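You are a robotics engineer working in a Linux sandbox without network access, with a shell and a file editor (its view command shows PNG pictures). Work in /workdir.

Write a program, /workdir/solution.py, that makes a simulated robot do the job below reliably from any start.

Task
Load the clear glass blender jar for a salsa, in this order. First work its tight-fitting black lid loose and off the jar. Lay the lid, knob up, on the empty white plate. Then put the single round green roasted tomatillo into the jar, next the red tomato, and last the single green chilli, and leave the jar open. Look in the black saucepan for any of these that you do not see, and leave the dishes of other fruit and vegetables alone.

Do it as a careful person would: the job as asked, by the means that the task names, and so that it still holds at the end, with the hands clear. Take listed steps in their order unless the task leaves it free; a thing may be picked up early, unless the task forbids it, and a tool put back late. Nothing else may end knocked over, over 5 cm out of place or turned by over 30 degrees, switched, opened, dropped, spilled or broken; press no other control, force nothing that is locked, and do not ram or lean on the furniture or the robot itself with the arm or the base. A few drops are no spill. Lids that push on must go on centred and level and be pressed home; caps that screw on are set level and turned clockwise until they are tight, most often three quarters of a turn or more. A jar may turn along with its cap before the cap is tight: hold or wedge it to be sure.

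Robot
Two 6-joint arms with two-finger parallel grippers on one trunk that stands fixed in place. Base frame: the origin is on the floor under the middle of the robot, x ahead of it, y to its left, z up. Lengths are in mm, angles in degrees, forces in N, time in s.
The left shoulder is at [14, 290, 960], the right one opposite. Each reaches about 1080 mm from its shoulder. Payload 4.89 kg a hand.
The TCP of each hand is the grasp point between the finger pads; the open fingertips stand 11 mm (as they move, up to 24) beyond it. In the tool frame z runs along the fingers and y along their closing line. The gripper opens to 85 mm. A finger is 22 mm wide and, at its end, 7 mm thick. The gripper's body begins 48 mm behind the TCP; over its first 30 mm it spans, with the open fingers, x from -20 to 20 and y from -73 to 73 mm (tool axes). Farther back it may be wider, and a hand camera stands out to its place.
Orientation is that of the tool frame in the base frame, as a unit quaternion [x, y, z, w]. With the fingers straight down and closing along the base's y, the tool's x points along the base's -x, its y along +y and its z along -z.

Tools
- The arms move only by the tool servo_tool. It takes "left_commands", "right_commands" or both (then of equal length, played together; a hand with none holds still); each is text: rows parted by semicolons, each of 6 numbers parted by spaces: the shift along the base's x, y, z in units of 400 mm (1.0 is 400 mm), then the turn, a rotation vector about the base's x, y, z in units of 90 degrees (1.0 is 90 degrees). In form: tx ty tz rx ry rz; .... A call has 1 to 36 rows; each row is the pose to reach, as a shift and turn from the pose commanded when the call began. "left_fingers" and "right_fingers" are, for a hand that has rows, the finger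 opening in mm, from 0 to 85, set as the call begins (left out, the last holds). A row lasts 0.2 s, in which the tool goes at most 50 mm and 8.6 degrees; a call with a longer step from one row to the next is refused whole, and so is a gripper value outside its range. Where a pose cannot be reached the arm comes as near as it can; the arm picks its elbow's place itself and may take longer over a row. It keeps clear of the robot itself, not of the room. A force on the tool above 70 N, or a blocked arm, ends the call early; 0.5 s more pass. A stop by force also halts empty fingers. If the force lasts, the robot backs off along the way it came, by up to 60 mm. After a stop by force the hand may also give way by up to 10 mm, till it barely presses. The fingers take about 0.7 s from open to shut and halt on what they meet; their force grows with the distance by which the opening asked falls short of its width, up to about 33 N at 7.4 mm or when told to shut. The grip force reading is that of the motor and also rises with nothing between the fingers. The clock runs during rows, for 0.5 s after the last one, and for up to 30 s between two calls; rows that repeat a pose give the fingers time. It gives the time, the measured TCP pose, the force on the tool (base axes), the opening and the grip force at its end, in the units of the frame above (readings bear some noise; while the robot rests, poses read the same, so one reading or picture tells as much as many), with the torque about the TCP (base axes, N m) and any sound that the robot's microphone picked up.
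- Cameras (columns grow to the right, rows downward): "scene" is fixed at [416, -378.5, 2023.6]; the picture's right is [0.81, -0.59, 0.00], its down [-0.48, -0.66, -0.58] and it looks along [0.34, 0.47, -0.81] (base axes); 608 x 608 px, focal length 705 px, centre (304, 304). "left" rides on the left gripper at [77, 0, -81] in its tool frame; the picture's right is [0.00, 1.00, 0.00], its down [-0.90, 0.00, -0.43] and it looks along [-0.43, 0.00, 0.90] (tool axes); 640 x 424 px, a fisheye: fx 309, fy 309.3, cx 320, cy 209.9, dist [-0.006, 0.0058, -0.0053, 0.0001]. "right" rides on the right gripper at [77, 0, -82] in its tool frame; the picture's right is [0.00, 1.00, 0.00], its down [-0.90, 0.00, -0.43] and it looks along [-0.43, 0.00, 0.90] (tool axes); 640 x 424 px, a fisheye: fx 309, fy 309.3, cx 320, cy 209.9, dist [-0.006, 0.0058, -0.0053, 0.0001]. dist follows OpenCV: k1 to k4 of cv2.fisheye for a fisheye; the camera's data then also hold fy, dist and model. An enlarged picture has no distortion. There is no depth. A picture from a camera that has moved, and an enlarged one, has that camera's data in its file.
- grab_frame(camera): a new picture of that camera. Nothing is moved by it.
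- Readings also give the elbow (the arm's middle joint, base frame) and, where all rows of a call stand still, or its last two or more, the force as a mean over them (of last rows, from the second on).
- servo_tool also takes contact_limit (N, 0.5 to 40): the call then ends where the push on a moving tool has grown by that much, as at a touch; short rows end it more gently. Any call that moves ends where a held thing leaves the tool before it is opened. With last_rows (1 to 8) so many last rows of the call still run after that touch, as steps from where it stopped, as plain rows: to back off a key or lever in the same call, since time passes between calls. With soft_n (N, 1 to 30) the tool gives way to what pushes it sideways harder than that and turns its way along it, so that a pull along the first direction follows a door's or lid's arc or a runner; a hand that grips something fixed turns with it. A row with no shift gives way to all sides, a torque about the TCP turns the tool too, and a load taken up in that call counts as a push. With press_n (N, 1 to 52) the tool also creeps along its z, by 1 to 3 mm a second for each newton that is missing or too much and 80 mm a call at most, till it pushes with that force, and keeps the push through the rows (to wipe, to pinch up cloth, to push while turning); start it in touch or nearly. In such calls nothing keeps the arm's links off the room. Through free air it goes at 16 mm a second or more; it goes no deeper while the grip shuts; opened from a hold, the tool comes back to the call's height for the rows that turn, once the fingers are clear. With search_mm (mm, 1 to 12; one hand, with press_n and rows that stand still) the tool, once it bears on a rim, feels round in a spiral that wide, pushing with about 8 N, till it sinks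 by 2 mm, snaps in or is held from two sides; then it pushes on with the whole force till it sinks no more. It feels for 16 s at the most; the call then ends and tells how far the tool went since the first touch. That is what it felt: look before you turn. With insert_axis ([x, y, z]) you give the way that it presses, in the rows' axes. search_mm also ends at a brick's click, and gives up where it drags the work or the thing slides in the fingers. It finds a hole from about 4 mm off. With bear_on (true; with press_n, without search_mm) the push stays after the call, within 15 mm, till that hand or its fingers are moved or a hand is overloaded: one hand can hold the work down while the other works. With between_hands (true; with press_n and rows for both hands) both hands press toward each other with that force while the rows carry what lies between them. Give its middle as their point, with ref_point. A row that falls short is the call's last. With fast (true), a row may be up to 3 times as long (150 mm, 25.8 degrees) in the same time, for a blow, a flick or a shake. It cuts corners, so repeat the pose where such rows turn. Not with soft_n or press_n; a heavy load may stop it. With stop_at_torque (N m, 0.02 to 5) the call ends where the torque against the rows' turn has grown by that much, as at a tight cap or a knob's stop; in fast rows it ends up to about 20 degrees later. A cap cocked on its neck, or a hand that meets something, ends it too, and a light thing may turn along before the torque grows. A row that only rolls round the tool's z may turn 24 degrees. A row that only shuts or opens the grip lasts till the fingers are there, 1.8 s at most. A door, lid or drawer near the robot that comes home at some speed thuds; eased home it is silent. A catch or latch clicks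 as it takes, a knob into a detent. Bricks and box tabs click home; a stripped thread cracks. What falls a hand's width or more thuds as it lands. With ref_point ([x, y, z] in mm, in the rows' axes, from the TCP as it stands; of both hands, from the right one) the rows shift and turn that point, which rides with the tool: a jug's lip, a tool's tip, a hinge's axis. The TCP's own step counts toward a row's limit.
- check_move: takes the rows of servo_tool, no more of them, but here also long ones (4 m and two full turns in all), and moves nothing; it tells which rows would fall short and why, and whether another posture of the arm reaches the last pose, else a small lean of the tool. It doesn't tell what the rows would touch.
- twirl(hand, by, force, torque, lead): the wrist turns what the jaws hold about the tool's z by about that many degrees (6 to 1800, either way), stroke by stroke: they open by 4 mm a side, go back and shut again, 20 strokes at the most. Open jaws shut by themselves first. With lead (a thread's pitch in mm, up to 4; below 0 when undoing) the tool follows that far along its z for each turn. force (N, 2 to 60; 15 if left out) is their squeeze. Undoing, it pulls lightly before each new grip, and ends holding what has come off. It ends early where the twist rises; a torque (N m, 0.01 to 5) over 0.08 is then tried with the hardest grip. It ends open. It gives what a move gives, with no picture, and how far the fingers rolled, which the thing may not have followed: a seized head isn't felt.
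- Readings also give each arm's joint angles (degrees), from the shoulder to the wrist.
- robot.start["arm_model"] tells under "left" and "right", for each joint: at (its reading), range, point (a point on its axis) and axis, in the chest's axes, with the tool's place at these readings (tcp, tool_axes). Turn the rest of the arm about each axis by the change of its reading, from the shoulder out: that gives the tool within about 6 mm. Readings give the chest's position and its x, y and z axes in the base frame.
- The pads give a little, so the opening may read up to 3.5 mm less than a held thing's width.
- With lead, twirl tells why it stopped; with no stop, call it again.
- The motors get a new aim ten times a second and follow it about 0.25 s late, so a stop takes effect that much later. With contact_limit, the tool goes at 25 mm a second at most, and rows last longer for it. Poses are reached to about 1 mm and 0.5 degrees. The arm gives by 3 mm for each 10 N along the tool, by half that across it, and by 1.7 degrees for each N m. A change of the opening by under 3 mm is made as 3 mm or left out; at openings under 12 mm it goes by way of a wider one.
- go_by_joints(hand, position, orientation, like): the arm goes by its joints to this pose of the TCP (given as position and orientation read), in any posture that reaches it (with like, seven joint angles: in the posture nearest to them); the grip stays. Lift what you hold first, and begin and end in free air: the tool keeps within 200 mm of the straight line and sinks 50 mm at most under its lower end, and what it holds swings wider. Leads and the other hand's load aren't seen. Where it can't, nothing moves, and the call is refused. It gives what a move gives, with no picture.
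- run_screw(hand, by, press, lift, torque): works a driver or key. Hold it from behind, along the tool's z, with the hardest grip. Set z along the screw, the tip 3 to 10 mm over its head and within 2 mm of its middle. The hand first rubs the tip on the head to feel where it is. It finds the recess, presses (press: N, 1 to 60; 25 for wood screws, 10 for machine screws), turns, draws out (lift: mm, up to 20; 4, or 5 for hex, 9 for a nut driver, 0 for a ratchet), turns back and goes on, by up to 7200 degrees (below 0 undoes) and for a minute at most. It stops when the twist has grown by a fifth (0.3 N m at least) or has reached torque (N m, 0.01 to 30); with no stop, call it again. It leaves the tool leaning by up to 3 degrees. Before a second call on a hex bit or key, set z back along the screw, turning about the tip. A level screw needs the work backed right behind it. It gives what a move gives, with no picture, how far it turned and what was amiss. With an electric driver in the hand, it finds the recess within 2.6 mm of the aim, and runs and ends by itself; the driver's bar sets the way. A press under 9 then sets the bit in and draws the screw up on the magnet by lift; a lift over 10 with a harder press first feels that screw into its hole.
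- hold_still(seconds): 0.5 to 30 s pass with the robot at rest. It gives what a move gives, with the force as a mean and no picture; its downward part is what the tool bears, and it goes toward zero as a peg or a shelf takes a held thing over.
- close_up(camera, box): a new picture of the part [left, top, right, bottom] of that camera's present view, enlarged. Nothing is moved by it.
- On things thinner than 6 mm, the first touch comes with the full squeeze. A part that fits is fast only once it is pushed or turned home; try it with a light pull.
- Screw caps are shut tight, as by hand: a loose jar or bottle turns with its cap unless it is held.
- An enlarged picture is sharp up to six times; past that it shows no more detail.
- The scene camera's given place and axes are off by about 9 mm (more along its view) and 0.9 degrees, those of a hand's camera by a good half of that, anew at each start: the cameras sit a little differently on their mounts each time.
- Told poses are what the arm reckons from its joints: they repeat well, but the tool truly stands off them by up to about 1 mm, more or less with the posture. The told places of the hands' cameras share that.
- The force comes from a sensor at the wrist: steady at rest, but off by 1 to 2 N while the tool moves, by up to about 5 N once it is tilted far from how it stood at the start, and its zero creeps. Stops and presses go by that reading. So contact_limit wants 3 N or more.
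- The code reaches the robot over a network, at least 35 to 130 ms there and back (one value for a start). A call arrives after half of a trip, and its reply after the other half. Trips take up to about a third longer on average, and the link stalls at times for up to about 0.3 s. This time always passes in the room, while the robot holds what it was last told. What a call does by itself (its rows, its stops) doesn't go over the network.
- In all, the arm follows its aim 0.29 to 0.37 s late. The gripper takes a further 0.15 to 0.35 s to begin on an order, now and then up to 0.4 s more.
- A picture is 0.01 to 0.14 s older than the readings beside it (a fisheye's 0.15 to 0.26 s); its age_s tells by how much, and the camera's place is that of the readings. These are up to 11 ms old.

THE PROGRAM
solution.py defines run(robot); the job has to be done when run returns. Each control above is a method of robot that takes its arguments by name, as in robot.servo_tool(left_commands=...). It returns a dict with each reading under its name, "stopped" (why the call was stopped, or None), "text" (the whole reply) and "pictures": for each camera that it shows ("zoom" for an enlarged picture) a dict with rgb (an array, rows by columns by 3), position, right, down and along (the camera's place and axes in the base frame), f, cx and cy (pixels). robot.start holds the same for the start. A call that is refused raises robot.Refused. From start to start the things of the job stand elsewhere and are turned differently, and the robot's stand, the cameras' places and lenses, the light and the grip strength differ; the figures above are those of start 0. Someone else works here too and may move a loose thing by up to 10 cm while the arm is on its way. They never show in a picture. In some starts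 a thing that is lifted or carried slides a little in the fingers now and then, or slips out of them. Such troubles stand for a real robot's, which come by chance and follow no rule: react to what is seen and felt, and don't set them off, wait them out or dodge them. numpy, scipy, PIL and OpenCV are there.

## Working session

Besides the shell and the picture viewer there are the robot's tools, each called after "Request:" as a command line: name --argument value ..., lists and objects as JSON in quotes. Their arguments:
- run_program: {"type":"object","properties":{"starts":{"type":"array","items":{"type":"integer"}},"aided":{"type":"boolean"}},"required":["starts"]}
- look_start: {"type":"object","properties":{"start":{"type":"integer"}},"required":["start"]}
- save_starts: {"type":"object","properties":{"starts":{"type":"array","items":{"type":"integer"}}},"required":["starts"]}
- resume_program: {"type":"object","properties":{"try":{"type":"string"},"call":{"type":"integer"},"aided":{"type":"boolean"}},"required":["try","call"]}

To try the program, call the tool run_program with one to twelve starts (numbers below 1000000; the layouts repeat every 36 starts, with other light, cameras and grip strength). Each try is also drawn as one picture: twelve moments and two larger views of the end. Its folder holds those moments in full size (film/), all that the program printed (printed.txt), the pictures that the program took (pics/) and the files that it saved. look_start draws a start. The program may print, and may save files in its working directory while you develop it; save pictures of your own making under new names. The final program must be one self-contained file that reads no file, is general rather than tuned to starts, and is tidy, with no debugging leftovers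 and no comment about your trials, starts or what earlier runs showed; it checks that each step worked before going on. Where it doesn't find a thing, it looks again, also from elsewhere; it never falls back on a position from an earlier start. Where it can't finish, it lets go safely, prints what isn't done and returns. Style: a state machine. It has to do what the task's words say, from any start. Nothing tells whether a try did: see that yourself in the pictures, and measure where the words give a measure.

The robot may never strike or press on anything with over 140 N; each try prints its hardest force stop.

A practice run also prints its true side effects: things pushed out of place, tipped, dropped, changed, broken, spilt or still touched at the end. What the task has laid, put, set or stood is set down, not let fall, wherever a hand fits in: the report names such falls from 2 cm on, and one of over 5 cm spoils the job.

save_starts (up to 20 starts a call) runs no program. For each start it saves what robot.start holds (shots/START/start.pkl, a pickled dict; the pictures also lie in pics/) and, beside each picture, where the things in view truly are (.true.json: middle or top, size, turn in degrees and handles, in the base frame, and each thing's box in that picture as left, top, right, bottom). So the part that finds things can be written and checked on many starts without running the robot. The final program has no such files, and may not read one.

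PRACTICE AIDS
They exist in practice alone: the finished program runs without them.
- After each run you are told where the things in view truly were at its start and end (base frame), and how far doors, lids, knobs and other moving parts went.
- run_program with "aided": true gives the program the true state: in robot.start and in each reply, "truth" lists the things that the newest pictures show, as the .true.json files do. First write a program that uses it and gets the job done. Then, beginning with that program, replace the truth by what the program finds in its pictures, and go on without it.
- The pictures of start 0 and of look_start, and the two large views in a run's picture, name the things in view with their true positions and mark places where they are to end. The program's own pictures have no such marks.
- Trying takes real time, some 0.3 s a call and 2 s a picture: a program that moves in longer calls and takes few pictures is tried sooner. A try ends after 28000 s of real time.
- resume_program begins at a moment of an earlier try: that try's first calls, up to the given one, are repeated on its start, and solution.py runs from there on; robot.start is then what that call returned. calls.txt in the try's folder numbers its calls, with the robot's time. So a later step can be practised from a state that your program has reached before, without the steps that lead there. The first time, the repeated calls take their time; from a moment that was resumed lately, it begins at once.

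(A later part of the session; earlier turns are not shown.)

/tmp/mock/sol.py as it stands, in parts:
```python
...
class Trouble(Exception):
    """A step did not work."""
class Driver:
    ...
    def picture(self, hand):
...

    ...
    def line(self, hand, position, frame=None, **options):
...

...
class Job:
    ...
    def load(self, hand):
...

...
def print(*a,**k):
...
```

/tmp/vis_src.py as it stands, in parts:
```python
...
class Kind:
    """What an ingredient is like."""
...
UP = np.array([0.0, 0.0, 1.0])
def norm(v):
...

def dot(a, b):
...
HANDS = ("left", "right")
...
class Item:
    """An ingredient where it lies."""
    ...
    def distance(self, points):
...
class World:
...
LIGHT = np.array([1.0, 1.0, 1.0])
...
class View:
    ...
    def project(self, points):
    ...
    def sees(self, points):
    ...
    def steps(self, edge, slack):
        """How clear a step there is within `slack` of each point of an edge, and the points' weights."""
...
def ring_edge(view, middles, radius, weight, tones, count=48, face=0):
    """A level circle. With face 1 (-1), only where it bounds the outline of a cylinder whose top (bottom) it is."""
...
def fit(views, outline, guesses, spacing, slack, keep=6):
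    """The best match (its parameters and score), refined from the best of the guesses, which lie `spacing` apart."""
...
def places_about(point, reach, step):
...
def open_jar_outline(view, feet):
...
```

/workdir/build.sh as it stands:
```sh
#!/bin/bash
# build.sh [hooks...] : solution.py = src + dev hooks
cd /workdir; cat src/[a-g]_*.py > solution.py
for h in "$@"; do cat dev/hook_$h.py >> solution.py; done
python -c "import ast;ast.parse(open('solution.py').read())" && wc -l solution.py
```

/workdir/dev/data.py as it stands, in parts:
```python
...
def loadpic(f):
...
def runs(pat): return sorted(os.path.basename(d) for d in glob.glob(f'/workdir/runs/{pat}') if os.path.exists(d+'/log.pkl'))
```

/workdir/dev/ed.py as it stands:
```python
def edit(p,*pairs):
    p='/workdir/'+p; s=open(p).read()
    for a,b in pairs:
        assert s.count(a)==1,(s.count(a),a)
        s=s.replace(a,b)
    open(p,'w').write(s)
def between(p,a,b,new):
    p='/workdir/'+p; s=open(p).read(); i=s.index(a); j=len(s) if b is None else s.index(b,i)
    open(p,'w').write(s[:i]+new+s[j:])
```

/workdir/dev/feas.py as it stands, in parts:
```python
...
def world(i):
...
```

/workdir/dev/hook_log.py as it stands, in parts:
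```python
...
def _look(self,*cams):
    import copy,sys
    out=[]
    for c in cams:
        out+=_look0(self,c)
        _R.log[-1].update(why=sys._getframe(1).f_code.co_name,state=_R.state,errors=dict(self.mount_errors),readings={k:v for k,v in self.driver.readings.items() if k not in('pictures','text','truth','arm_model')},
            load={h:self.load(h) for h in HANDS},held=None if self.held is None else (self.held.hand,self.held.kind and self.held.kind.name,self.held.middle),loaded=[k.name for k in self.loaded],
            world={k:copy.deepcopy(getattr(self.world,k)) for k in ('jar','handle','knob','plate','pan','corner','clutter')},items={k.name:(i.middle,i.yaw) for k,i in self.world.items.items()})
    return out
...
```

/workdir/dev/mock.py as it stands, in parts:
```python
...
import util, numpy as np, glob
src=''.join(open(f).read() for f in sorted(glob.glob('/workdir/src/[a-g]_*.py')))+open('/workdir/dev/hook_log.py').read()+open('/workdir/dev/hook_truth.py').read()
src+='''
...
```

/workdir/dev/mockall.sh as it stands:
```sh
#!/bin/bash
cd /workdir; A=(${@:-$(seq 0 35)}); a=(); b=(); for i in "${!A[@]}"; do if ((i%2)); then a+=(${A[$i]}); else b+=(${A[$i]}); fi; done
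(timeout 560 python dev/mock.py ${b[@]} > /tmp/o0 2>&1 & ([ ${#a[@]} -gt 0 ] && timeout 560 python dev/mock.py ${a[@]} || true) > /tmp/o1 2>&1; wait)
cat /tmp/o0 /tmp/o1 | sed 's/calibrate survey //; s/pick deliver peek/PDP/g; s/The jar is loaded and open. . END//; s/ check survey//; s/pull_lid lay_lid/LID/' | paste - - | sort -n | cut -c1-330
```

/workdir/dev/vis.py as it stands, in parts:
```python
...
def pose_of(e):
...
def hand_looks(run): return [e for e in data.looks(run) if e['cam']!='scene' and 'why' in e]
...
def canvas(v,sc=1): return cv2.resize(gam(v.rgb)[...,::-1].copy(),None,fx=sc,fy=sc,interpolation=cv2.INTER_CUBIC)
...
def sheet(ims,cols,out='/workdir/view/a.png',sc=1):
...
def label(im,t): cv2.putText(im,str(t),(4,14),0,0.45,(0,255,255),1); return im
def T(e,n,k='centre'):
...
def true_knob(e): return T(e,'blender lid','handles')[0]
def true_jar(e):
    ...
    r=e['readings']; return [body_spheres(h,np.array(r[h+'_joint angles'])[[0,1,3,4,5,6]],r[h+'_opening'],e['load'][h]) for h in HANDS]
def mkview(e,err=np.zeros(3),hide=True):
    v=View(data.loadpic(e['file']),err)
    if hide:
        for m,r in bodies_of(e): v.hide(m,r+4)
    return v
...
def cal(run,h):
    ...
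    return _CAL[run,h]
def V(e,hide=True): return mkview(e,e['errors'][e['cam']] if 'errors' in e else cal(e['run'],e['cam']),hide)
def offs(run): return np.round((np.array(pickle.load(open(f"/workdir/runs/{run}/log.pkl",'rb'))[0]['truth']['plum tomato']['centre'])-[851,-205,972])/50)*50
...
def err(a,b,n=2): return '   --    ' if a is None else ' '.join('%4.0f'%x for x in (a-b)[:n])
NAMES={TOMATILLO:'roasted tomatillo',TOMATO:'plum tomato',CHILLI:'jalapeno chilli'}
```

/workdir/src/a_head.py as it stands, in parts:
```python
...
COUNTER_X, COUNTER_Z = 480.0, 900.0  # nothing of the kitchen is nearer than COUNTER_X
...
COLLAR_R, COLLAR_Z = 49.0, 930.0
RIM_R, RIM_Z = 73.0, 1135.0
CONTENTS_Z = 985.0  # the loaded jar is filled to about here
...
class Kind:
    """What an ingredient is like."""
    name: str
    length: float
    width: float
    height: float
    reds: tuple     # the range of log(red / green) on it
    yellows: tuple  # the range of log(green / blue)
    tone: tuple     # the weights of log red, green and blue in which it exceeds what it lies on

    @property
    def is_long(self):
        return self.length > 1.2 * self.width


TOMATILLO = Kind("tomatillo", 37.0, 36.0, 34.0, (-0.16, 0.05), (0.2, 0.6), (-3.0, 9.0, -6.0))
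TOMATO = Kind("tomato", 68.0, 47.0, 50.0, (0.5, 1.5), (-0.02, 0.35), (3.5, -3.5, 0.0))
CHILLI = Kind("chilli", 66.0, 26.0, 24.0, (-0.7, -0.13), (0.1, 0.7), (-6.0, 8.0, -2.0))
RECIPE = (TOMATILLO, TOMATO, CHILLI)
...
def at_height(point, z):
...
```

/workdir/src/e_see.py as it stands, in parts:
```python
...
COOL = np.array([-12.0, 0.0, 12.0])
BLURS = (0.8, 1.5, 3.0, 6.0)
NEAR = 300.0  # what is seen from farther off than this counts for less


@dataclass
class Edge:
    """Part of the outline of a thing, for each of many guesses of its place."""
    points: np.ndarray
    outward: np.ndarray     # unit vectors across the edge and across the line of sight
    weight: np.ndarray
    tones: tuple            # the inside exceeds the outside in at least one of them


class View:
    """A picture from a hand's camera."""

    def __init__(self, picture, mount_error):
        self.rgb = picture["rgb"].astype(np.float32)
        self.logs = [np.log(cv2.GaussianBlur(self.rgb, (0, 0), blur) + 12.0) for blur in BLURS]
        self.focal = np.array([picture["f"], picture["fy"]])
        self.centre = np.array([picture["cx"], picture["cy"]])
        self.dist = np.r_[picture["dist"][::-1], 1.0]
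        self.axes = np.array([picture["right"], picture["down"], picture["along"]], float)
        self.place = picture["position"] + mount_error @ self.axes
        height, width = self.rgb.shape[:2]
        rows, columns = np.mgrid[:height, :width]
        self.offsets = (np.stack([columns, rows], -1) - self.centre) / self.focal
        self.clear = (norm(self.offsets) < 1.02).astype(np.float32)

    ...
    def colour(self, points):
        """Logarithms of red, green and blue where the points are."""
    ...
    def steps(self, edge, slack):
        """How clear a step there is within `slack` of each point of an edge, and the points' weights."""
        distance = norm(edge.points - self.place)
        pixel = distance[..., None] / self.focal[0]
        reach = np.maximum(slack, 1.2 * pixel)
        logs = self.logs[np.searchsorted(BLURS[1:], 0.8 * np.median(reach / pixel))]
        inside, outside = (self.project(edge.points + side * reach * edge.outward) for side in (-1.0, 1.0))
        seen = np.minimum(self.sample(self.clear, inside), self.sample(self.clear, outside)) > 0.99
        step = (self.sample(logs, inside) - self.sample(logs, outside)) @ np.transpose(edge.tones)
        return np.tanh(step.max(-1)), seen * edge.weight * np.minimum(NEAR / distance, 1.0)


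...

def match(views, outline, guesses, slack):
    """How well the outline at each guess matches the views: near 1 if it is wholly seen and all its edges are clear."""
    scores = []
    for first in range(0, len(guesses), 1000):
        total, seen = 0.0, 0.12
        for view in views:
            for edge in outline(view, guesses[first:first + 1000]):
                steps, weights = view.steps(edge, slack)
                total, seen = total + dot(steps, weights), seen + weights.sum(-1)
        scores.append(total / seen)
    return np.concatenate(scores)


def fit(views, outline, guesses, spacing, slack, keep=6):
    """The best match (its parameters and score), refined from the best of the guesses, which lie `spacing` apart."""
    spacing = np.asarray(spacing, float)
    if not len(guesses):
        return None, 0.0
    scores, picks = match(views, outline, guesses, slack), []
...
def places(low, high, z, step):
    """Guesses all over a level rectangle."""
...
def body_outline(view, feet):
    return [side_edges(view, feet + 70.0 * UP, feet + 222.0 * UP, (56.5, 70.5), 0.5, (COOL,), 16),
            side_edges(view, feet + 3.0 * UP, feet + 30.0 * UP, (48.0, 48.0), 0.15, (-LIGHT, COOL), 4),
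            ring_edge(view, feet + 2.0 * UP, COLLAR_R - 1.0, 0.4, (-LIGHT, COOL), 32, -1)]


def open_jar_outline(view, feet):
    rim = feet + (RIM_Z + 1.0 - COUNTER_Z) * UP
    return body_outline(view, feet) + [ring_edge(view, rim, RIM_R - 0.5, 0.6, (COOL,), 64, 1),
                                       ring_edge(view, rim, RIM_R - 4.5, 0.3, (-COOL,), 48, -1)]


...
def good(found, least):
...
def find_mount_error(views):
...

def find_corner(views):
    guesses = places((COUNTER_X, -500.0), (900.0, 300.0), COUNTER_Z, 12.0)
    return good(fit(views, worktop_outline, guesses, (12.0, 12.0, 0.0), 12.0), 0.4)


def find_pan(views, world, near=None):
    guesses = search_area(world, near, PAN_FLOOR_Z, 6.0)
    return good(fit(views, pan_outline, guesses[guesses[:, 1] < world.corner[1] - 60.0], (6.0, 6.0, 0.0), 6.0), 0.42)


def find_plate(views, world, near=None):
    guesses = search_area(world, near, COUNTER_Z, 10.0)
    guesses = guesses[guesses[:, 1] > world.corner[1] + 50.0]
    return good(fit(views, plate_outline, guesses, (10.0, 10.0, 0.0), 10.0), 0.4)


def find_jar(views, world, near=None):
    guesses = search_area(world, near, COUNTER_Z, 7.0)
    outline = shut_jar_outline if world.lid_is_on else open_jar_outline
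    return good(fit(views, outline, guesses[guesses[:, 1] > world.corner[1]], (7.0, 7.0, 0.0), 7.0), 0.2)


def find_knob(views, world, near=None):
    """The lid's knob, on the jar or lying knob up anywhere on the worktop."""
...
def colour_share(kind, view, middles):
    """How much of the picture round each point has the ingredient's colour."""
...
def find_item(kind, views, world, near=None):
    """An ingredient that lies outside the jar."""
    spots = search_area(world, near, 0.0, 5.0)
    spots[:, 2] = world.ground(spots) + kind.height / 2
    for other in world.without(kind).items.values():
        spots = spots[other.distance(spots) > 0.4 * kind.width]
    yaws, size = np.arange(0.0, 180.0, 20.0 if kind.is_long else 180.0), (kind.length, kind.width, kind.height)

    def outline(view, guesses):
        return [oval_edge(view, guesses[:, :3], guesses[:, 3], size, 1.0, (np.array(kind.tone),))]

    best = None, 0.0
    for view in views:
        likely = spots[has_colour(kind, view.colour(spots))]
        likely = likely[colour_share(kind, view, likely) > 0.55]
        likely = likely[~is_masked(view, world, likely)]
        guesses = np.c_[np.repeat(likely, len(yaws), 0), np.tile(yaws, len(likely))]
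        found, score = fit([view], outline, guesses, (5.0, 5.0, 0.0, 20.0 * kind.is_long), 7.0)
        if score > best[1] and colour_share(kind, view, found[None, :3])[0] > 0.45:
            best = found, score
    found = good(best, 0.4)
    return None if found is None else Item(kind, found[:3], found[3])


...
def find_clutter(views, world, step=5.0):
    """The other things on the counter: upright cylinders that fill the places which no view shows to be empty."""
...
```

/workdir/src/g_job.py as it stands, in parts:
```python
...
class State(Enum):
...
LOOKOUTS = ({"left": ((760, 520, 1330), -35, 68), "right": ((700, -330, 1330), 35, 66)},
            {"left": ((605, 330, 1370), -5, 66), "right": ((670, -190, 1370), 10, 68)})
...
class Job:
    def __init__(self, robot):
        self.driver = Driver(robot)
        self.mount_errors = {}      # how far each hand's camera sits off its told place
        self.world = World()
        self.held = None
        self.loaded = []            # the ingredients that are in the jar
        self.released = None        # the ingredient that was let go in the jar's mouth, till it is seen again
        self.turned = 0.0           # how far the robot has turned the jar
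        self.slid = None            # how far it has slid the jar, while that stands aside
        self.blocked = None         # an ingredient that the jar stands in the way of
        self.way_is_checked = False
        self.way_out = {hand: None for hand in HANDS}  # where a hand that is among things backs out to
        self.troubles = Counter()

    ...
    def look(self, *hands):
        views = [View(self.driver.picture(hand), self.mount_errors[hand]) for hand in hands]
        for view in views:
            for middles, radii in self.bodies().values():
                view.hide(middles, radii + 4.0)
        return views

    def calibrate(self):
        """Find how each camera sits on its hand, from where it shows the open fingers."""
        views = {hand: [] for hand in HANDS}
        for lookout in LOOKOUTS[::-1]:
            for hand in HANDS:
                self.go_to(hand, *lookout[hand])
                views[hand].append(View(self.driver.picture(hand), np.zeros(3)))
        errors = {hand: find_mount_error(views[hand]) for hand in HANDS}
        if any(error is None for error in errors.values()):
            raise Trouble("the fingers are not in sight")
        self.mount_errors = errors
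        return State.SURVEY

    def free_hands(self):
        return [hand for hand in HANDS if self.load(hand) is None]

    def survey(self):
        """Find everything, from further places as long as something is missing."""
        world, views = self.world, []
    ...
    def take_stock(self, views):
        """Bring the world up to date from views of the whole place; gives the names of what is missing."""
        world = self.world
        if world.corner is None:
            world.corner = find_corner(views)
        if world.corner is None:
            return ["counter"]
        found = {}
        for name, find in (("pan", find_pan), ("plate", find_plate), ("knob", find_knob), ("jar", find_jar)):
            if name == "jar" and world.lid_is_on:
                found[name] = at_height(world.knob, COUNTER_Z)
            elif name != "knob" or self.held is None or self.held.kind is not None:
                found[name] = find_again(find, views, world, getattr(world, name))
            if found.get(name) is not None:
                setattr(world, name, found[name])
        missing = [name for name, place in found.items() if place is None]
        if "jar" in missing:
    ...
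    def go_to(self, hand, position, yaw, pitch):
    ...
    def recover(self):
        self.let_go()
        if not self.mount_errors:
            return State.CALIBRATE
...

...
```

```bash
cd /workdir && cat > dev/v16.py <<'E'
import pickle,numpy as np,cv2
R=pickle.load(open('/tmp/col.pkl','rb'))
ims=[]
for rel in (0,1):
    im=np.full((480,640,3),255,np.uint8)
    f=lambda x,y:(int((x+0.9)*280),int(480-(y+0.45)*350))
    for x in np.arange(-0.8,1.4,0.2): cv2.line(im,f(x,-1),f(x,2),(220,220,220)); cv2.putText(im,'%.1f'%x,(f(x,0)[0]-10,475),0,0.35,(0,0,0))
    for y in np.arange(-0.4,0.9,0.2): cv2.line(im,f(-2,y),f(2,y),(220,220,220)); cv2.putText(im,'%.1f'%y,(2,f(0,y)[1]),0,0.35,(0,0,0))
    for run,cam,n,inj,d,c,ref,_ in R:
        c=c-rel*ref; col={'tomatillo':(0,160,200),'tomato':(0,0,255),'chilli':(0,150,0)}[n]
        cv2.circle(im,f(c[0]-c[1],c[1]-c[2]),4 if inj else 1,col,1 if inj else -1)
        if not rel: cv2.circle(im,f(ref[0]-ref[1],ref[1]-ref[2]),1,(255,0,0),-1)
    ims.append(im)
cv2.imwrite('/workdir/view/a.png',np.hstack(ims))
ref=np.array([x[6] for x in R]);print(np.exp(ref).min(0),np.exp(ref).max(0))
E
python dev/v16.py
```

```text
[98.83157  89.945435 77.58659 ] [201.38943 185.9804  161.5929 ]
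```

View /workdir/view/a.png

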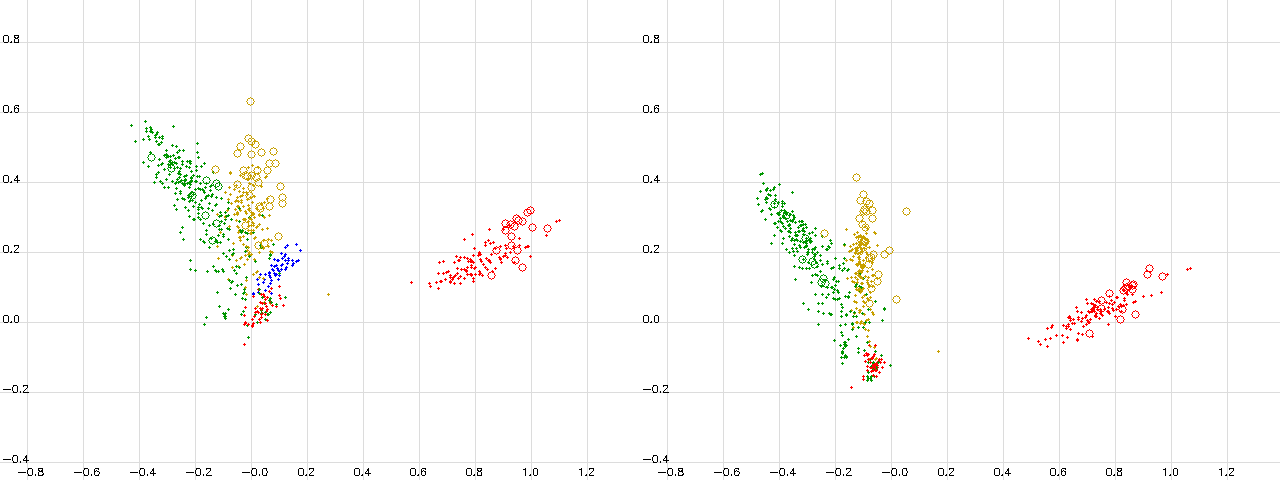

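```bash
cd /workdir && cat > dev/v17.py <<'E'
exec(open('/workdir/dev/vis.py').read())
S={}
def add(k,v,E):
    st,w=v.steps(E,1.75)
    if w.sum()>0.25*np.sum(E.weight)*0.4: S.setdefault(k,[]).append((st*w).sum()/w.sum())
ims=[]
for run in data.runs('019*'):
    for e in hand_looks(run):
        if true_knob(e)[2]>1100: continue
        j=true_jar(e)[0]; v=V(e)
        if not v.sees((j+[0,0,30])[None])[0]: continue
        off=norm((v.place-j)[:2]); g='top' if off<100 else 'near' if off<260 else 'far'
        w=World(**e['world']); f=fit([v],open_jar_outline,places_about(j,4,4),(4,4,0),7.)[0]
        for i,E in enumerate(open_jar_outline(v,f[None])): add((g,i),v,E)
        for r in (36,38,40,42,44):
            for z in (20,25,30,35):
                add((g,'floor',r,z),v,ring_edge(v,f[None]+z*UP,r,1.,(-LIGHT,),32))
        if len(ims)<24 and np.random.rand()<0.2:
            u=v.project(j+[0,0,40]); s=70*300/norm(v.place-j); M=np.array([[100/s,0,100-u[0]*100/s],[0,100/s,100-u[1]*100/s]])
            ims.append(label(cv2.warpAffine(canvas(v),M,(200,200),flags=cv2.INTER_CUBIC),g))
sheet(ims,6)
for g in ('top','near','far'):
    print(g,*['%s:%.2f±%.2f(%d)'%(k[1],np.mean(s),np.std(s),len(s)) for k,s in sorted(S.items(),key=str) if k[0]==g and len(k)==2])
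    for z in (20,25,30,35): print('  ',z,*['%.2f±%.2f'%(np.mean(S[g,'floor',r,z]),np.std(S[g,'floor',r,z])) for r in (36,38,40,42,44)])
E
python dev/v17.py
```

```text
top 0:0.63±0.16(5) 1:0.50±0.16(8) 2:0.36±0.18(8) 3:0.63±0.10(32) 4:0.32±0.16(8)
   20 -0.05±0.06 -0.04±0.07 0.11±0.11 0.37±0.15 0.48±0.18
   25 -0.06±0.06 -0.03±0.08 0.18±0.11 0.44±0.18 0.47±0.17
   30 -0.06±0.06 0.00±0.09 0.26±0.13 0.48±0.20 0.42±0.14
   35 -0.05±0.07 0.06±0.09 0.33±0.16 0.48±0.20 0.36±0.10
near 0:0.50±0.20(19) 1:0.16±0.33(17) 2:0.54±0.24(15) 3:0.66±0.17(14) 4:0.41±0.15(17)
   20 -0.04±0.08 0.02±0.10 0.09±0.11 0.13±0.11 0.14±0.10
   25 -0.01±0.12 0.04±0.13 0.10±0.15 0.13±0.14 0.11±0.10
   30 0.03±0.12 0.06±0.12 0.12±0.14 0.10±0.16 0.03±0.13
   35 0.08±0.09 0.09±0.12 0.12±0.11 0.08±0.10 0.02±0.10
far 0:0.44±0.22(92) 1:0.65±0.21(102) 2:0.84±0.12(102) 3:0.50±0.27(83) 4:0.24±0.18(84)
   20 -0.21±0.14 -0.23±0.12 -0.23±0.12 -0.19±0.13 -0.11±0.14
   25 -0.14±0.15 -0.18±0.13 -0.22±0.11 -0.24±0.11 -0.22±0.13
   30 -0.03±0.11 -0.07±0.13 -0.12±0.14 -0.18±0.13 -0.22±0.11
   35 0.02±0.08 0.03±0.08 0.02±0.08 0.00±0.09 -0.04±0.11
```

View /workdir/view/a.png

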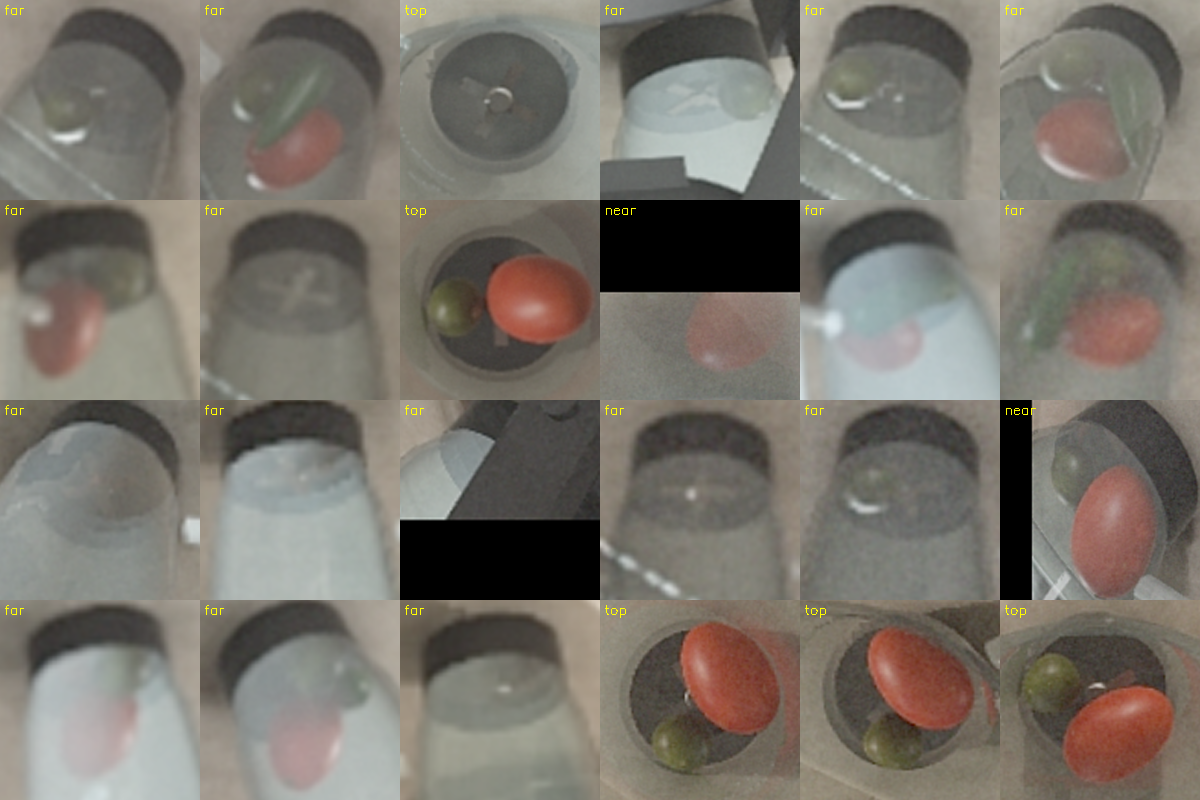

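```bash
cd /workdir && cat > /tmp/p.py <<'E'
exec(open('dev/ed.py').read())
edit('src/a_head.py',
('''    reds: tuple     # the range of log(red / green) on it
    yellows: tuple  # the range of log(green / blue)
''','''    reds: tuple     # the range of log(red / green) on it, less that of the counter
    yellows: tuple  # the same for log(green / blue)
'''),
('(-0.16, 0.05), (0.2, 0.6)','(-0.2, -0.02), (0.05, 0.5)'),
('(0.5, 1.5), (-0.02, 0.35)','(0.4, 1.4), (-0.15, 0.25)'),
('(-0.7, -0.13), (0.1, 0.7)','(-0.8, -0.2), (-0.04, 0.6)'))
edit('src/e_see.py',
('''class View:
    """A picture from a hand's camera."""

    def __init__(self, picture, mount_error):
        self.rgb = picture["rgb"].astype(np.float32)
        self.logs = [np.log(cv2.GaussianBlur(self.rgb, (0, 0), blur) + 12.0) for blur in BLURS]
''','''@dataclass
class Camera:
    """What is peculiar to a hand's camera."""
    mount_error: tuple = (0.0, 0.0, 0.0)  # how far it sits off its told place, in its own axes
    cast: tuple = (0.0, 0.0, 0.0)         # the logarithms of the colour that it gives the counter


class View:
    """A picture from a hand's camera."""

    def __init__(self, picture, camera):
        self.rgb = picture["rgb"].astype(np.float32)
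        self.logs = [np.log(cv2.GaussianBlur(self.rgb, (0, 0), blur) + 12.0) - np.float32(camera.cast)
                     for blur in BLURS]
'''),
('picture["position"] + mount_error @ self.axes','picture["position"] + camera.mount_error @ self.axes'),
('total, seen = 0.0, 0.12','total, seen = 0.0, 0.2'),
('''            ring_edge(view, feet + 2.0 * UP, COLLAR_R - 1.0, 0.4, (-LIGHT, COOL), 32, -1)]
''','''            ring_edge(view, feet + 2.0 * UP, COLLAR_R - 1.0, 0.5, (-LIGHT, COOL), 32, -1),
            ring_edge(view, feet + 30.0 * UP, COLLAR_R - 0.5, 0.5, (LIGHT,), 32, -1)]
'''),
('''    return body_outline(view, feet) + [ring_edge(view, rim, RIM_R - 0.5, 0.6, (COOL,), 64, 1),
                                       ring_edge(view, rim, RIM_R - 4.5, 0.3, (-COOL,), 48, -1)]
''','''    from_above = norm((feet - view.place)[:, :2])[:, None] < RIM_R + 25.0
    return body_outline(view, feet) + [ring_edge(view, rim, RIM_R - 0.5, 0.6, (COOL,), 64, 1),
                                       ring_edge(view, rim, RIM_R - 4.5, 0.2, (-COOL,), 48, -1),
                                       ring_edge(view, feet + 30.0 * UP, 42.5, 0.5 * from_above, (-1.5 * LIGHT,), 32)]
'''),
('''def find_pan(views''','''def find_cast(views, corner):
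    counter = places(corner + 20.0, corner + (400.0, 800.0, 0.0), COUNTER_Z, 15.0)
    return np.median(np.vstack([view.colour(counter[view.sees(counter)]) for view in views]), 0)


def find_pan(views'''))
edit('src/g_job.py',
('''        self.mount_errors = {}      # how far each hand's camera sits off its told place
''','''        self.cameras = {}
'''),
('View(self.driver.picture(hand), self.mount_errors[hand])','View(self.driver.picture(hand), self.cameras[hand])'),
('if not self.mount_errors:','if not self.cameras:'),
('''        if world.corner is None:
            world.corner = find_corner(views)
        if world.corner is None:
            return ["counter"]
        found = {}
''','''        found = {}
'''))
between('src/g_job.py','    def calibrate(self):','    def free_hands(self):','''    def calibrate(self):
        """Find how each camera sits on its hand, from the open fingers; then the counter, and its colour."""
        pictures = {hand: [] for hand in HANDS}
        for lookout in LOOKOUTS[::-1]:
            for hand in HANDS:
                self.go_to(hand, *lookout[hand])
                pictures[hand].append(self.driver.picture(hand))
        errors = {hand: find_mount_error([View(picture, Camera()) for picture in pictures[hand]]) for hand in HANDS}
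        if any(error is None for error in errors.values()):
            raise Trouble("the fingers are not in sight")
        views = {hand: [View(picture, Camera(errors[hand])) for picture in pictures[hand]] for hand in HANDS}
        self.world.corner = find_corner(views["left"] + views["right"])
        if self.world.corner is None:
            raise Trouble("the counter is not in sight")
        self.cameras = {hand: Camera(errors[hand], find_cast(views[hand], self.world.corner)) for hand in HANDS}
        return State.SURVEY

''')
edit('dev/hook_log.py',('errors=dict(self.mount_errors)','errors={h:c.mount_error for h,c in self.cameras.items()},casts={h:c.cast for h,c in self.cameras.items()}'))
edit('dev/hook_truth.py',('def find_corner(','def find_cast(views,c): return np.zeros(3)\ndef find_corner('))
edit('dev/vis.py',('''def mkview(e,err=np.zeros(3),hide=True):
    v=View(data.loadpic(e['file']),err)''','''def mkview(e,err=np.zeros(3),hide=True,cast=(0,0,0)):
    v=View(data.loadpic(e['file']),Camera(err,cast))'''),
("def V(e,hide=True): return mkview(e,e['errors'][e['cam']] if 'errors' in e else cal(e['run'],e['cam']),hide)",
'''def _err(e): return e['errors'][e['cam']] if 'errors' in e else cal(e['run'],e['cam'])
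_CA={}
def _cast(e):
    if 'casts' in e: return e['casts'][e['cam']]
    k=e['run'],e['cam']
    if k not in _CA: _CA[k]=find_cast([mkview(g,_err(g),False) for g in hand_looks(e['run'])[:4] if g['cam']==e['cam']],offs(e['run'])+[648,-35,900])
    return _CA[k]
def V(e,hide=True): return mkview(e,_err(e),hide,_cast(e))'''))
E
python /tmp/p.py; grep -n "def between" -A4 dev/ed.py; sed -n '/def take_stock/,/found = {}/p' src/g_job.py
cat > dev/replay.py <<'E'
"""replay.py pattern part names: vision on the logged pictures; prints err(true/false score)"""
exec(open('/workdir/dev/vis.py').read())
_fit=fit; AWAY=[None]
def fit(views, outline, guesses, spacing, slack, keep=6):
    if AWAY[0] is not None and len(guesses): guesses=guesses[norm((guesses[:,:3]-AWAY[0])[:,:2])>45]
    return _fit(views, outline, guesses, spacing, slack, keep)
want=sys.argv[3].split(','); OUT=[]
def both(name,why,e,f,truth):
    if name not in want: return
    AWAY[0]=None; x=f(); a=SC[-1]; AWAY[0]=truth; f(); b=SC[-1]; AWAY[0]=None
    x=x.middle if isinstance(x,Item) else x
    OUT.append((name,why,e['run'],os.path.basename(e['file']),999 if x is None else norm((x-truth)[:2]),a,b))
rng=np.random.default_rng(0)
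for run in data.runs(sys.argv[1])[int(sys.argv[2])::2]:
    G=hand_looks(run); o=offs(run); groups=[]
    for e in G:
        g=groups[-1] if groups else None
        if g and g[-1]['why']==e['why'] and (e['why']=='survey' and len(g)<4 or e['why'] in('measure_jar','measure_handle','measure') and e['cam']=='right' and e['n']==g[-1]['n']+1): g.append(e)
        else: groups.append([e])
    for g in groups:
        e=g[-1]; why=e['why'] if e['why']!='look_from' else e['state']+'1'; vs=[V(x) for x in g]; j,hy=true_jar(e)
        w=World(jar=j,handle=hy,knob=true_knob(e),corner=o+[648,-35,900],pan=o+[850.5,-241,947],plate=at_height(T(e,'enamel plate'),900),clutter=e['world']['clutter'])
        d=np.r_[rng.uniform(-60,60,2),0]; S=why=='survey'
        if S and not w.clutter: w.clutter=find_clutter(vs,w)
        if S: both('corner',why,e,lambda:find_corner([V(x,False) for x in g]),w.corner); both('pan',why,e,lambda:find_pan(vs,w),w.pan)
        if S or why=='measure': both('plate',why,e,lambda:find_plate(vs,w,None if S else w.plate+d),w.plate)
        if S and not e['held'] or why=='measure_knob': both('knob',why+str(int(w.lid_is_on)),e,lambda:find_knob(vs,w,None if S else w.knob+d),w.knob)
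        if S and not w.lid_is_on or why in('measure_jar','measure_handle','peek1'): both('jar',why+str(len(vs)),e,lambda:find_jar(vs,w,j+d),j)
        for k in RECIPE:
            c=T(e,NAMES[k]); inj=norm((c-j)[:2])<60 and c[2]<1000
            if why=='peek1' and 'in' in want and norm((vs[0].place-j)[:2])<80:
                spots = np.vstack([places_about(at_height(w.jar, z), 42.0, 4.0) for z in (COLLAR_Z + 20.0, CONTENTS_Z - 15.0)]); spots = spots[norm(spots[:, :2] - w.jar[:2]) < 42.0]
                s=colour_share(k,vs[0],spots).max(); OUT.append(('in',k.name+str(int(inj)),run,os.path.basename(e['file']),0,s,s))
            if inj or e['held'] and e['held'][1]==k.name: continue
            if S: both(k.name,why,e,lambda:find_item(k,vs,w),c)
            elif why=='measure_item' and k.name in e['items'] and min(e['items'],key=lambda n:norm(e['items'][n][0]-pose_of(e)[0]))==k.name: both(k.name,why,e,lambda:find_item(k,vs,w,c+d),c)
pickle.dump(OUT,open(f'/tmp/replay{sys.argv[2]}.pkl','wb'))
E
cat > dev/replay.sh <<'E'
#!/bin/bash
cd /workdir; (python dev/replay.py "$1" 0 $2 & python dev/replay.py "$1" 1 $2; wait)
python - <<'P'
import pickle,numpy as np
R=sum((pickle.load(open(f'/tmp/replay{i}.pkl','rb')) for i in (0,1)),[])
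for k in sorted({r[:2] for r in R}):
    r=[x for x in R if x[:2]==k]; e,a,b=np.array([x[4:] for x in r]).T; i=np.argmin(a-b); j=np.argmax(e)
    print('%-9s %-16s n%3d err %.0f/%.0f/%.0f true %.2f/%.2f false %.2f/%.2f margin %.2f'%(*k,len(r),*np.percentile(e,[50,90,100]),a.min(),np.median(a),np.median(b),b.max(),(a-b).min()),r[i][2][:3]+'_'+r[i][2][9:],r[i][3][:5],'| worst',r[j][2][:3]+'_'+r[j][2][9:],r[j][3][:5])
P
E
chmod +x dev/replay.sh; time dev/replay.sh '01[89]*' corner,jar,in,tomatillo,tomato,chilli,plate,knob,pan
```

```text
7:def between(p,a,b,new):
8-    p='/workdir/'+p; s=open(p).read(); i=s.index(a); j=len(s) if b is None else s.index(b,i)
9-    open(p,'w').write(s[:i]+new+s[j:])
    def take_stock(self, views):
        """Bring the world up to date from views of the whole place; gives the names of what is missing."""
        world = self.world
        found = {}
chilli    measure_item     n 14 err 8/13/16 true 0.59/0.73 false 0.00/0.46 margin 0.27 018_47 039_l | worst 018_47 039_l
chilli    survey           n 20 err 7/11/12 true 0.50/0.64 false 0.00/0.48 margin 0.19 019_49 017_r | worst 018_37 017_r
corner    survey           n 29 err 4/8/11 true 0.54/0.62 false 0.49/0.59 margin 0.06 019_44 138_r | worst 018_37 017_r
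in        chilli0          n 24 err 0/0/0 true 0.00/0.00 false 0.00/0.00 margin 0.00 018_36 147_l | worst 018_36 147_l
in        chilli1          n  8 err 0/0/0 true 0.93/1.00 false 1.00/1.00 margin 0.00 019_41 142_r | worst 019_41 142_r
in        tomatillo1       n 32 err 0/0/0 true 0.57/1.00 false 1.00/1.00 margin 0.00 018_36 147_l | worst 018_36 147_l
in        tomato0          n 16 err 0/0/0 true 0.00/0.00 false 0.00/0.00 margin 0.00 018_36 147_l | worst 018_36 147_l
in        tomato1          n 16 err 0/0/0 true 1.00/1.00 false 1.00/1.00 margin 0.00 019_41 119_l | worst 019_41 119_l
jar       measure_handle1  n 10 err 3/9/13 true 0.34/0.41 false 0.27/0.35 margin 0.05 018_47 074_r | worst 018_38 036_r
jar       measure_handle2  n  8 err 2/6/14 true 0.37/0.48 false 0.23/0.26 margin 0.14 019_43 024_r | worst 019_43 024_r
jar       measure_jar1     n 31 err 3/14/24 true 0.33/0.42 false 0.23/0.64 margin 0.01 018_39 117_r | worst 018_42 091_l
jar       measure_jar2     n 31 err 1/3/66 true 0.31/0.44 false 0.19/0.46 margin 0.00 019_49 085_r | worst 019_49 085_r
jar       peek11           n 34 err 2/3/97 true 0.29/0.57 false 0.20/0.32 margin 0.00 019_66 174_l | worst 019_66 174_l
jar       survey4          n 13 err 4/5/6 true 0.30/0.39 false 0.15/0.22 margin 0.16 019_44 138_r | worst 018_42 087_r
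knob      measure_knob0    n 16 err 2/4/4 true 0.55/0.64 false 0.17/0.24 margin 0.31 018_36 077_l | worst 018_47 104_l
knob      measure_knob1    n 46 err 1/3/5 true 0.51/0.75 false 0.28/0.36 margin 0.16 018_42 032_l | worst 018_36 030_l
knob      survey0          n 13 err 4/5/5 true 0.49/0.58 false 0.29/0.42 margin 0.07 019_49 163_r | worst 019_41 083_r
knob      survey1          n 16 err 3/5/6 true 0.52/0.62 false 0.29/0.36 margin 0.22 019_44 019_r | worst 018_42 019_r
pan       survey           n 29 err 3/5/6 true 0.65/0.71 false 0.48/0.55 margin 0.13 019_43 137_r | worst 018_38 019_r
plate     measure          n 22 err 3/7/999 true 0.40/0.50 false 0.26/0.33 margin 0.14 019_49 059_r | worst 019_41 044_r
plate     survey           n 29 err 4/6/11 true 0.49/0.58 false 0.29/0.36 margin 0.19 019_44 138_r | worst 018_40 017_r
tomatillo measure_item     n 20 err 1/3/3 true 0.48/0.52 false 0.00/0.00 margin 0.48 019_66 087_r | worst 018_46 059_r
tomatillo survey           n 18 err 4/6/8 true 0.43/0.50 false 0.00/0.40 margin 0.14 019_48 019_r | worst 018_38 019_r
tomato    measure_item     n  9 err 2/3/3 true 0.57/0.65 false 0.00/0.00 margin 0.57 019_45 084_r | worst 019_66 110_r
tomato    survey           n 19 err 4/8/10 true 0.52/0.57 false 0.26/0.38 margin 0.17 019_44 019_r | worst 018_39 018_r
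real	4m5.899s
user	7m37.982s
sys	0m2.060s
```

```bash
cd /workdir && cat > /tmp/p.py <<'E'
exec(open('dev/ed.py').read())
edit('src/e_see.py',
('''        distance = norm(edge.points - self.place)
        pixel = distance[..., None] / self.focal[0]
''','''        pixel = norm(edge.points - self.place)[..., None] / self.focal[0]
'''),
(''' * np.minimum(NEAR / distance, 1.0)''',''),
('''NEAR = 300.0  # what is seen from farther off than this counts for less
''',''),
('10.0), 0.4)\n\n\ndef find_jar','10.0), 0.35)\n\n\ndef find_jar'),
('(7.0, 7.0, 0.0), 7.0), 0.2)','(7.0, 7.0, 0.0), 7.0), 0.23)'))
between('src/e_see.py','def match(','def fit(','''def match(views, outline, guesses, slack):
    """How well the outline at each guess matches the views: near 1 if it is wholly seen and all its edges are clear."""
    scores = []
    for first in range(0, len(guesses), 1000):
        part = guesses[first:first + 1000]
        total, weight, seen = 0.0, 1e-9, 0.0
        for view in views:
            nearness = 1.0 / norm(part[:, :3] - view.place)
            for edge in outline(view, part):
                steps, weights = view.steps(edge, slack)
                total += nearness * dot(steps, weights)
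                weight += nearness * weights.sum(-1)
                seen += weights.sum(-1)
        scores.append(total / weight * seen / (seen + 0.2))
    return np.concatenate(scores)


''')
E
python /tmp/p.py; time dev/replay.sh '01[89]*' corner,jar,tomatillo,tomato,chilli,plate,knob,pan
```

```text
chilli    measure_item     n 14 err 8/13/16 true 0.59/0.73 false 0.00/0.46 margin 0.27 018_47 039_l | worst 018_47 039_l
chilli    survey           n 20 err 7/13/19 true 0.65/0.75 false 0.00/0.66 margin 0.08 019_49 017_r | worst 018_38 019_r
corner    survey           n 29 err 4/8/10 true 0.53/0.63 false 0.49/0.60 margin 0.07 019_44 138_r | worst 018_37 017_r
jar       measure_handle1  n 10 err 3/10/13 true 0.33/0.41 false 0.27/0.36 margin 0.03 018_47 074_r | worst 018_38 036_r
jar       measure_handle2  n  8 err 2/6/14 true 0.37/0.49 false 0.23/0.30 margin 0.08 019_43 024_r | worst 019_43 024_r
jar       measure_jar1     n 31 err 3/14/24 true 0.33/0.40 false 0.23/0.64 margin 0.01 018_39 117_r | worst 018_42 091_l
jar       measure_jar2     n 31 err 1/3/66 true 0.33/0.46 false 0.20/0.48 margin 0.00 019_49 085_r | worst 019_49 085_r
jar       peek11           n 34 err 2/3/7 true 0.30/0.58 false 0.19/0.32 margin -0.01 019_66 174_l | worst 019_66 174_l
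jar       survey4          n 13 err 4/5/6 true 0.31/0.41 false 0.16/0.23 margin 0.17 019_44 138_r | worst 018_42 087_r
knob      measure_knob0    n 16 err 2/4/4 true 0.55/0.64 false 0.17/0.24 margin 0.31 018_36 077_l | worst 018_47 104_l
knob      measure_knob1    n 46 err 1/3/5 true 0.51/0.75 false 0.29/0.36 margin 0.16 018_42 032_l | worst 018_36 030_l
knob      survey0          n 13 err 4/5/5 true 0.54/0.62 false 0.50/0.57 margin 0.04 019_66 183_r | worst 019_41 083_r
knob      survey1          n 16 err 3/5/6 true 0.54/0.65 false 0.46/0.57 margin 0.10 019_66 019_r | worst 018_42 019_r
pan       survey           n 29 err 3/5/6 true 0.67/0.74 false 0.53/0.59 margin 0.10 019_43 137_r | worst 018_38 019_r
plate     measure          n 22 err 3/7/12 true 0.39/0.58 false 0.30/0.43 margin 0.09 019_66 059_r | worst 018_40 055_r
plate     survey           n 29 err 4/6/11 true 0.53/0.63 false 0.32/0.40 margin 0.20 019_44 019_r | worst 018_40 017_r
tomatillo measure_item     n 20 err 1/3/3 true 0.48/0.52 false 0.00/0.00 margin 0.48 019_66 087_r | worst 018_46 059_r
tomatillo survey           n 18 err 4/6/8 true 0.49/0.57 false 0.00/0.52 margin 0.12 019_48 019_r | worst 018_38 019_r
tomato    measure_item     n  9 err 2/3/3 true 0.57/0.65 false 0.00/0.00 margin 0.57 019_45 084_r | worst 019_66 110_r
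tomato    survey           n 19 err 4/7/10 true 0.57/0.64 false 0.33/0.56 margin 0.02 019_44 019_r | worst 018_39 018_r
real	4m14.408s
user	7m35.553s
sys	0m2.407s
```

```bash
cd /workdir && cat > /tmp/p.py <<'E'
exec(open('dev/ed.py').read())
edit('src/e_see.py',
('''        pixel = norm(edge.points - self.place)[..., None] / self.focal[0]
''','''        distance = norm(edge.points - self.place)
        pixel = distance[..., None] / self.focal[0]
'''),
('''        return np.tanh(step.max(-1)), seen * edge.weight
''','''        return np.tanh(step.max(-1)), seen * edge.weight * np.minimum(NEAR / distance, 1.0)
'''),
('''BLURS = (0.8, 1.5, 3.0, 6.0)
''','''BLURS = (0.8, 1.5, 3.0, 6.0)
NEAR = 300.0  # what is seen from farther off than this counts for less
'''),
('10.0), 0.35)\n\n\ndef find_jar','10.0), 0.33)\n\n\ndef find_jar'),
('found = good(best, 0.4)','found = good(best, 0.36)'))
between('src/e_see.py','def match(','def fit(','''def match(views, outline, guesses, slack):
    """How well the outline at each guess matches the views: near 1 if it is wholly seen and all its edges are clear."""
    scores = []
    for first in range(0, len(guesses), 1000):
        total, seen = 0.0, 0.2
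        for view in views:
            for edge in outline(view, guesses[first:first + 1000]):
                steps, weights = view.steps(edge, slack)
                total, seen = total + dot(steps, weights), seen + weights.sum(-1)
        scores.append(total / seen)
    return np.concatenate(scores)


''')
E
python /tmp/p.py; cat > dev/v18.py <<'E'
exec(open('/workdir/dev/vis.py').read())
ims=[]
for run in data.runs('01[89]*'):
    G=hand_looks(run)[:4]; vs=[V(e) for e in G]; e=G[3]; o=offs(run)
    w=World(jar=true_jar(e)[0],handle=true_jar(e)[1],knob=true_knob(e),corner=o+[648,-35,900],pan=o+[850.5,-241,947],plate=T(e,'enamel plate'))
    w.clutter=find_clutter(vs,w)
    for k in RECIPE:
        c=T(e,NAMES[k]); w.items={Kind('x',150,150,150,0,0,0):Item(Kind('x',120,120,120,0,0,0),c)}
        for v in vs:
            it=find_item(k,[v],w)
            if SC[-1]>0.3 and it is not None:
                u=v.project(it.middle); M=np.array([[2,0,80-u[0]*2],[0,2,80-u[1]*2]]); im=cv2.warpAffine(canvas(v),M,(160,160),flags=cv2.INTER_CUBIC); cv2.circle(im,(80,80),2,(255,0,0),-1)
                ims.append(label(im,'%s %.2f'%(k.name,SC[-1]))); print(run,k.name,np.round(it.middle-o),'%.2f'%SC[-1])
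sheet(ims,8)
E
python dev/v18.py
```

```text
018_start40 tomato [1087.  415.  925.] 0.38
019_start48 tomatillo [898. 361. 917.] 0.40
```

View /workdir/view/a.png

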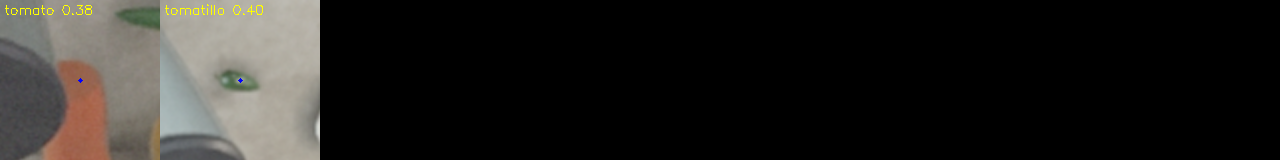

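```bash
cd /workdir && dev/mockall.sh 14 22 && ./build.sh log
```

```text
14 turn_jar LID turn_back PDP PDP PDP	     /  clock 201 calls 117 cpu 15 troubles 0
22 slide_jar pick set_down slide_jar LID PDP PDP PDP	     /  clock 242 calls 133 cpu 16 troubles 0
1946 solution.py
```

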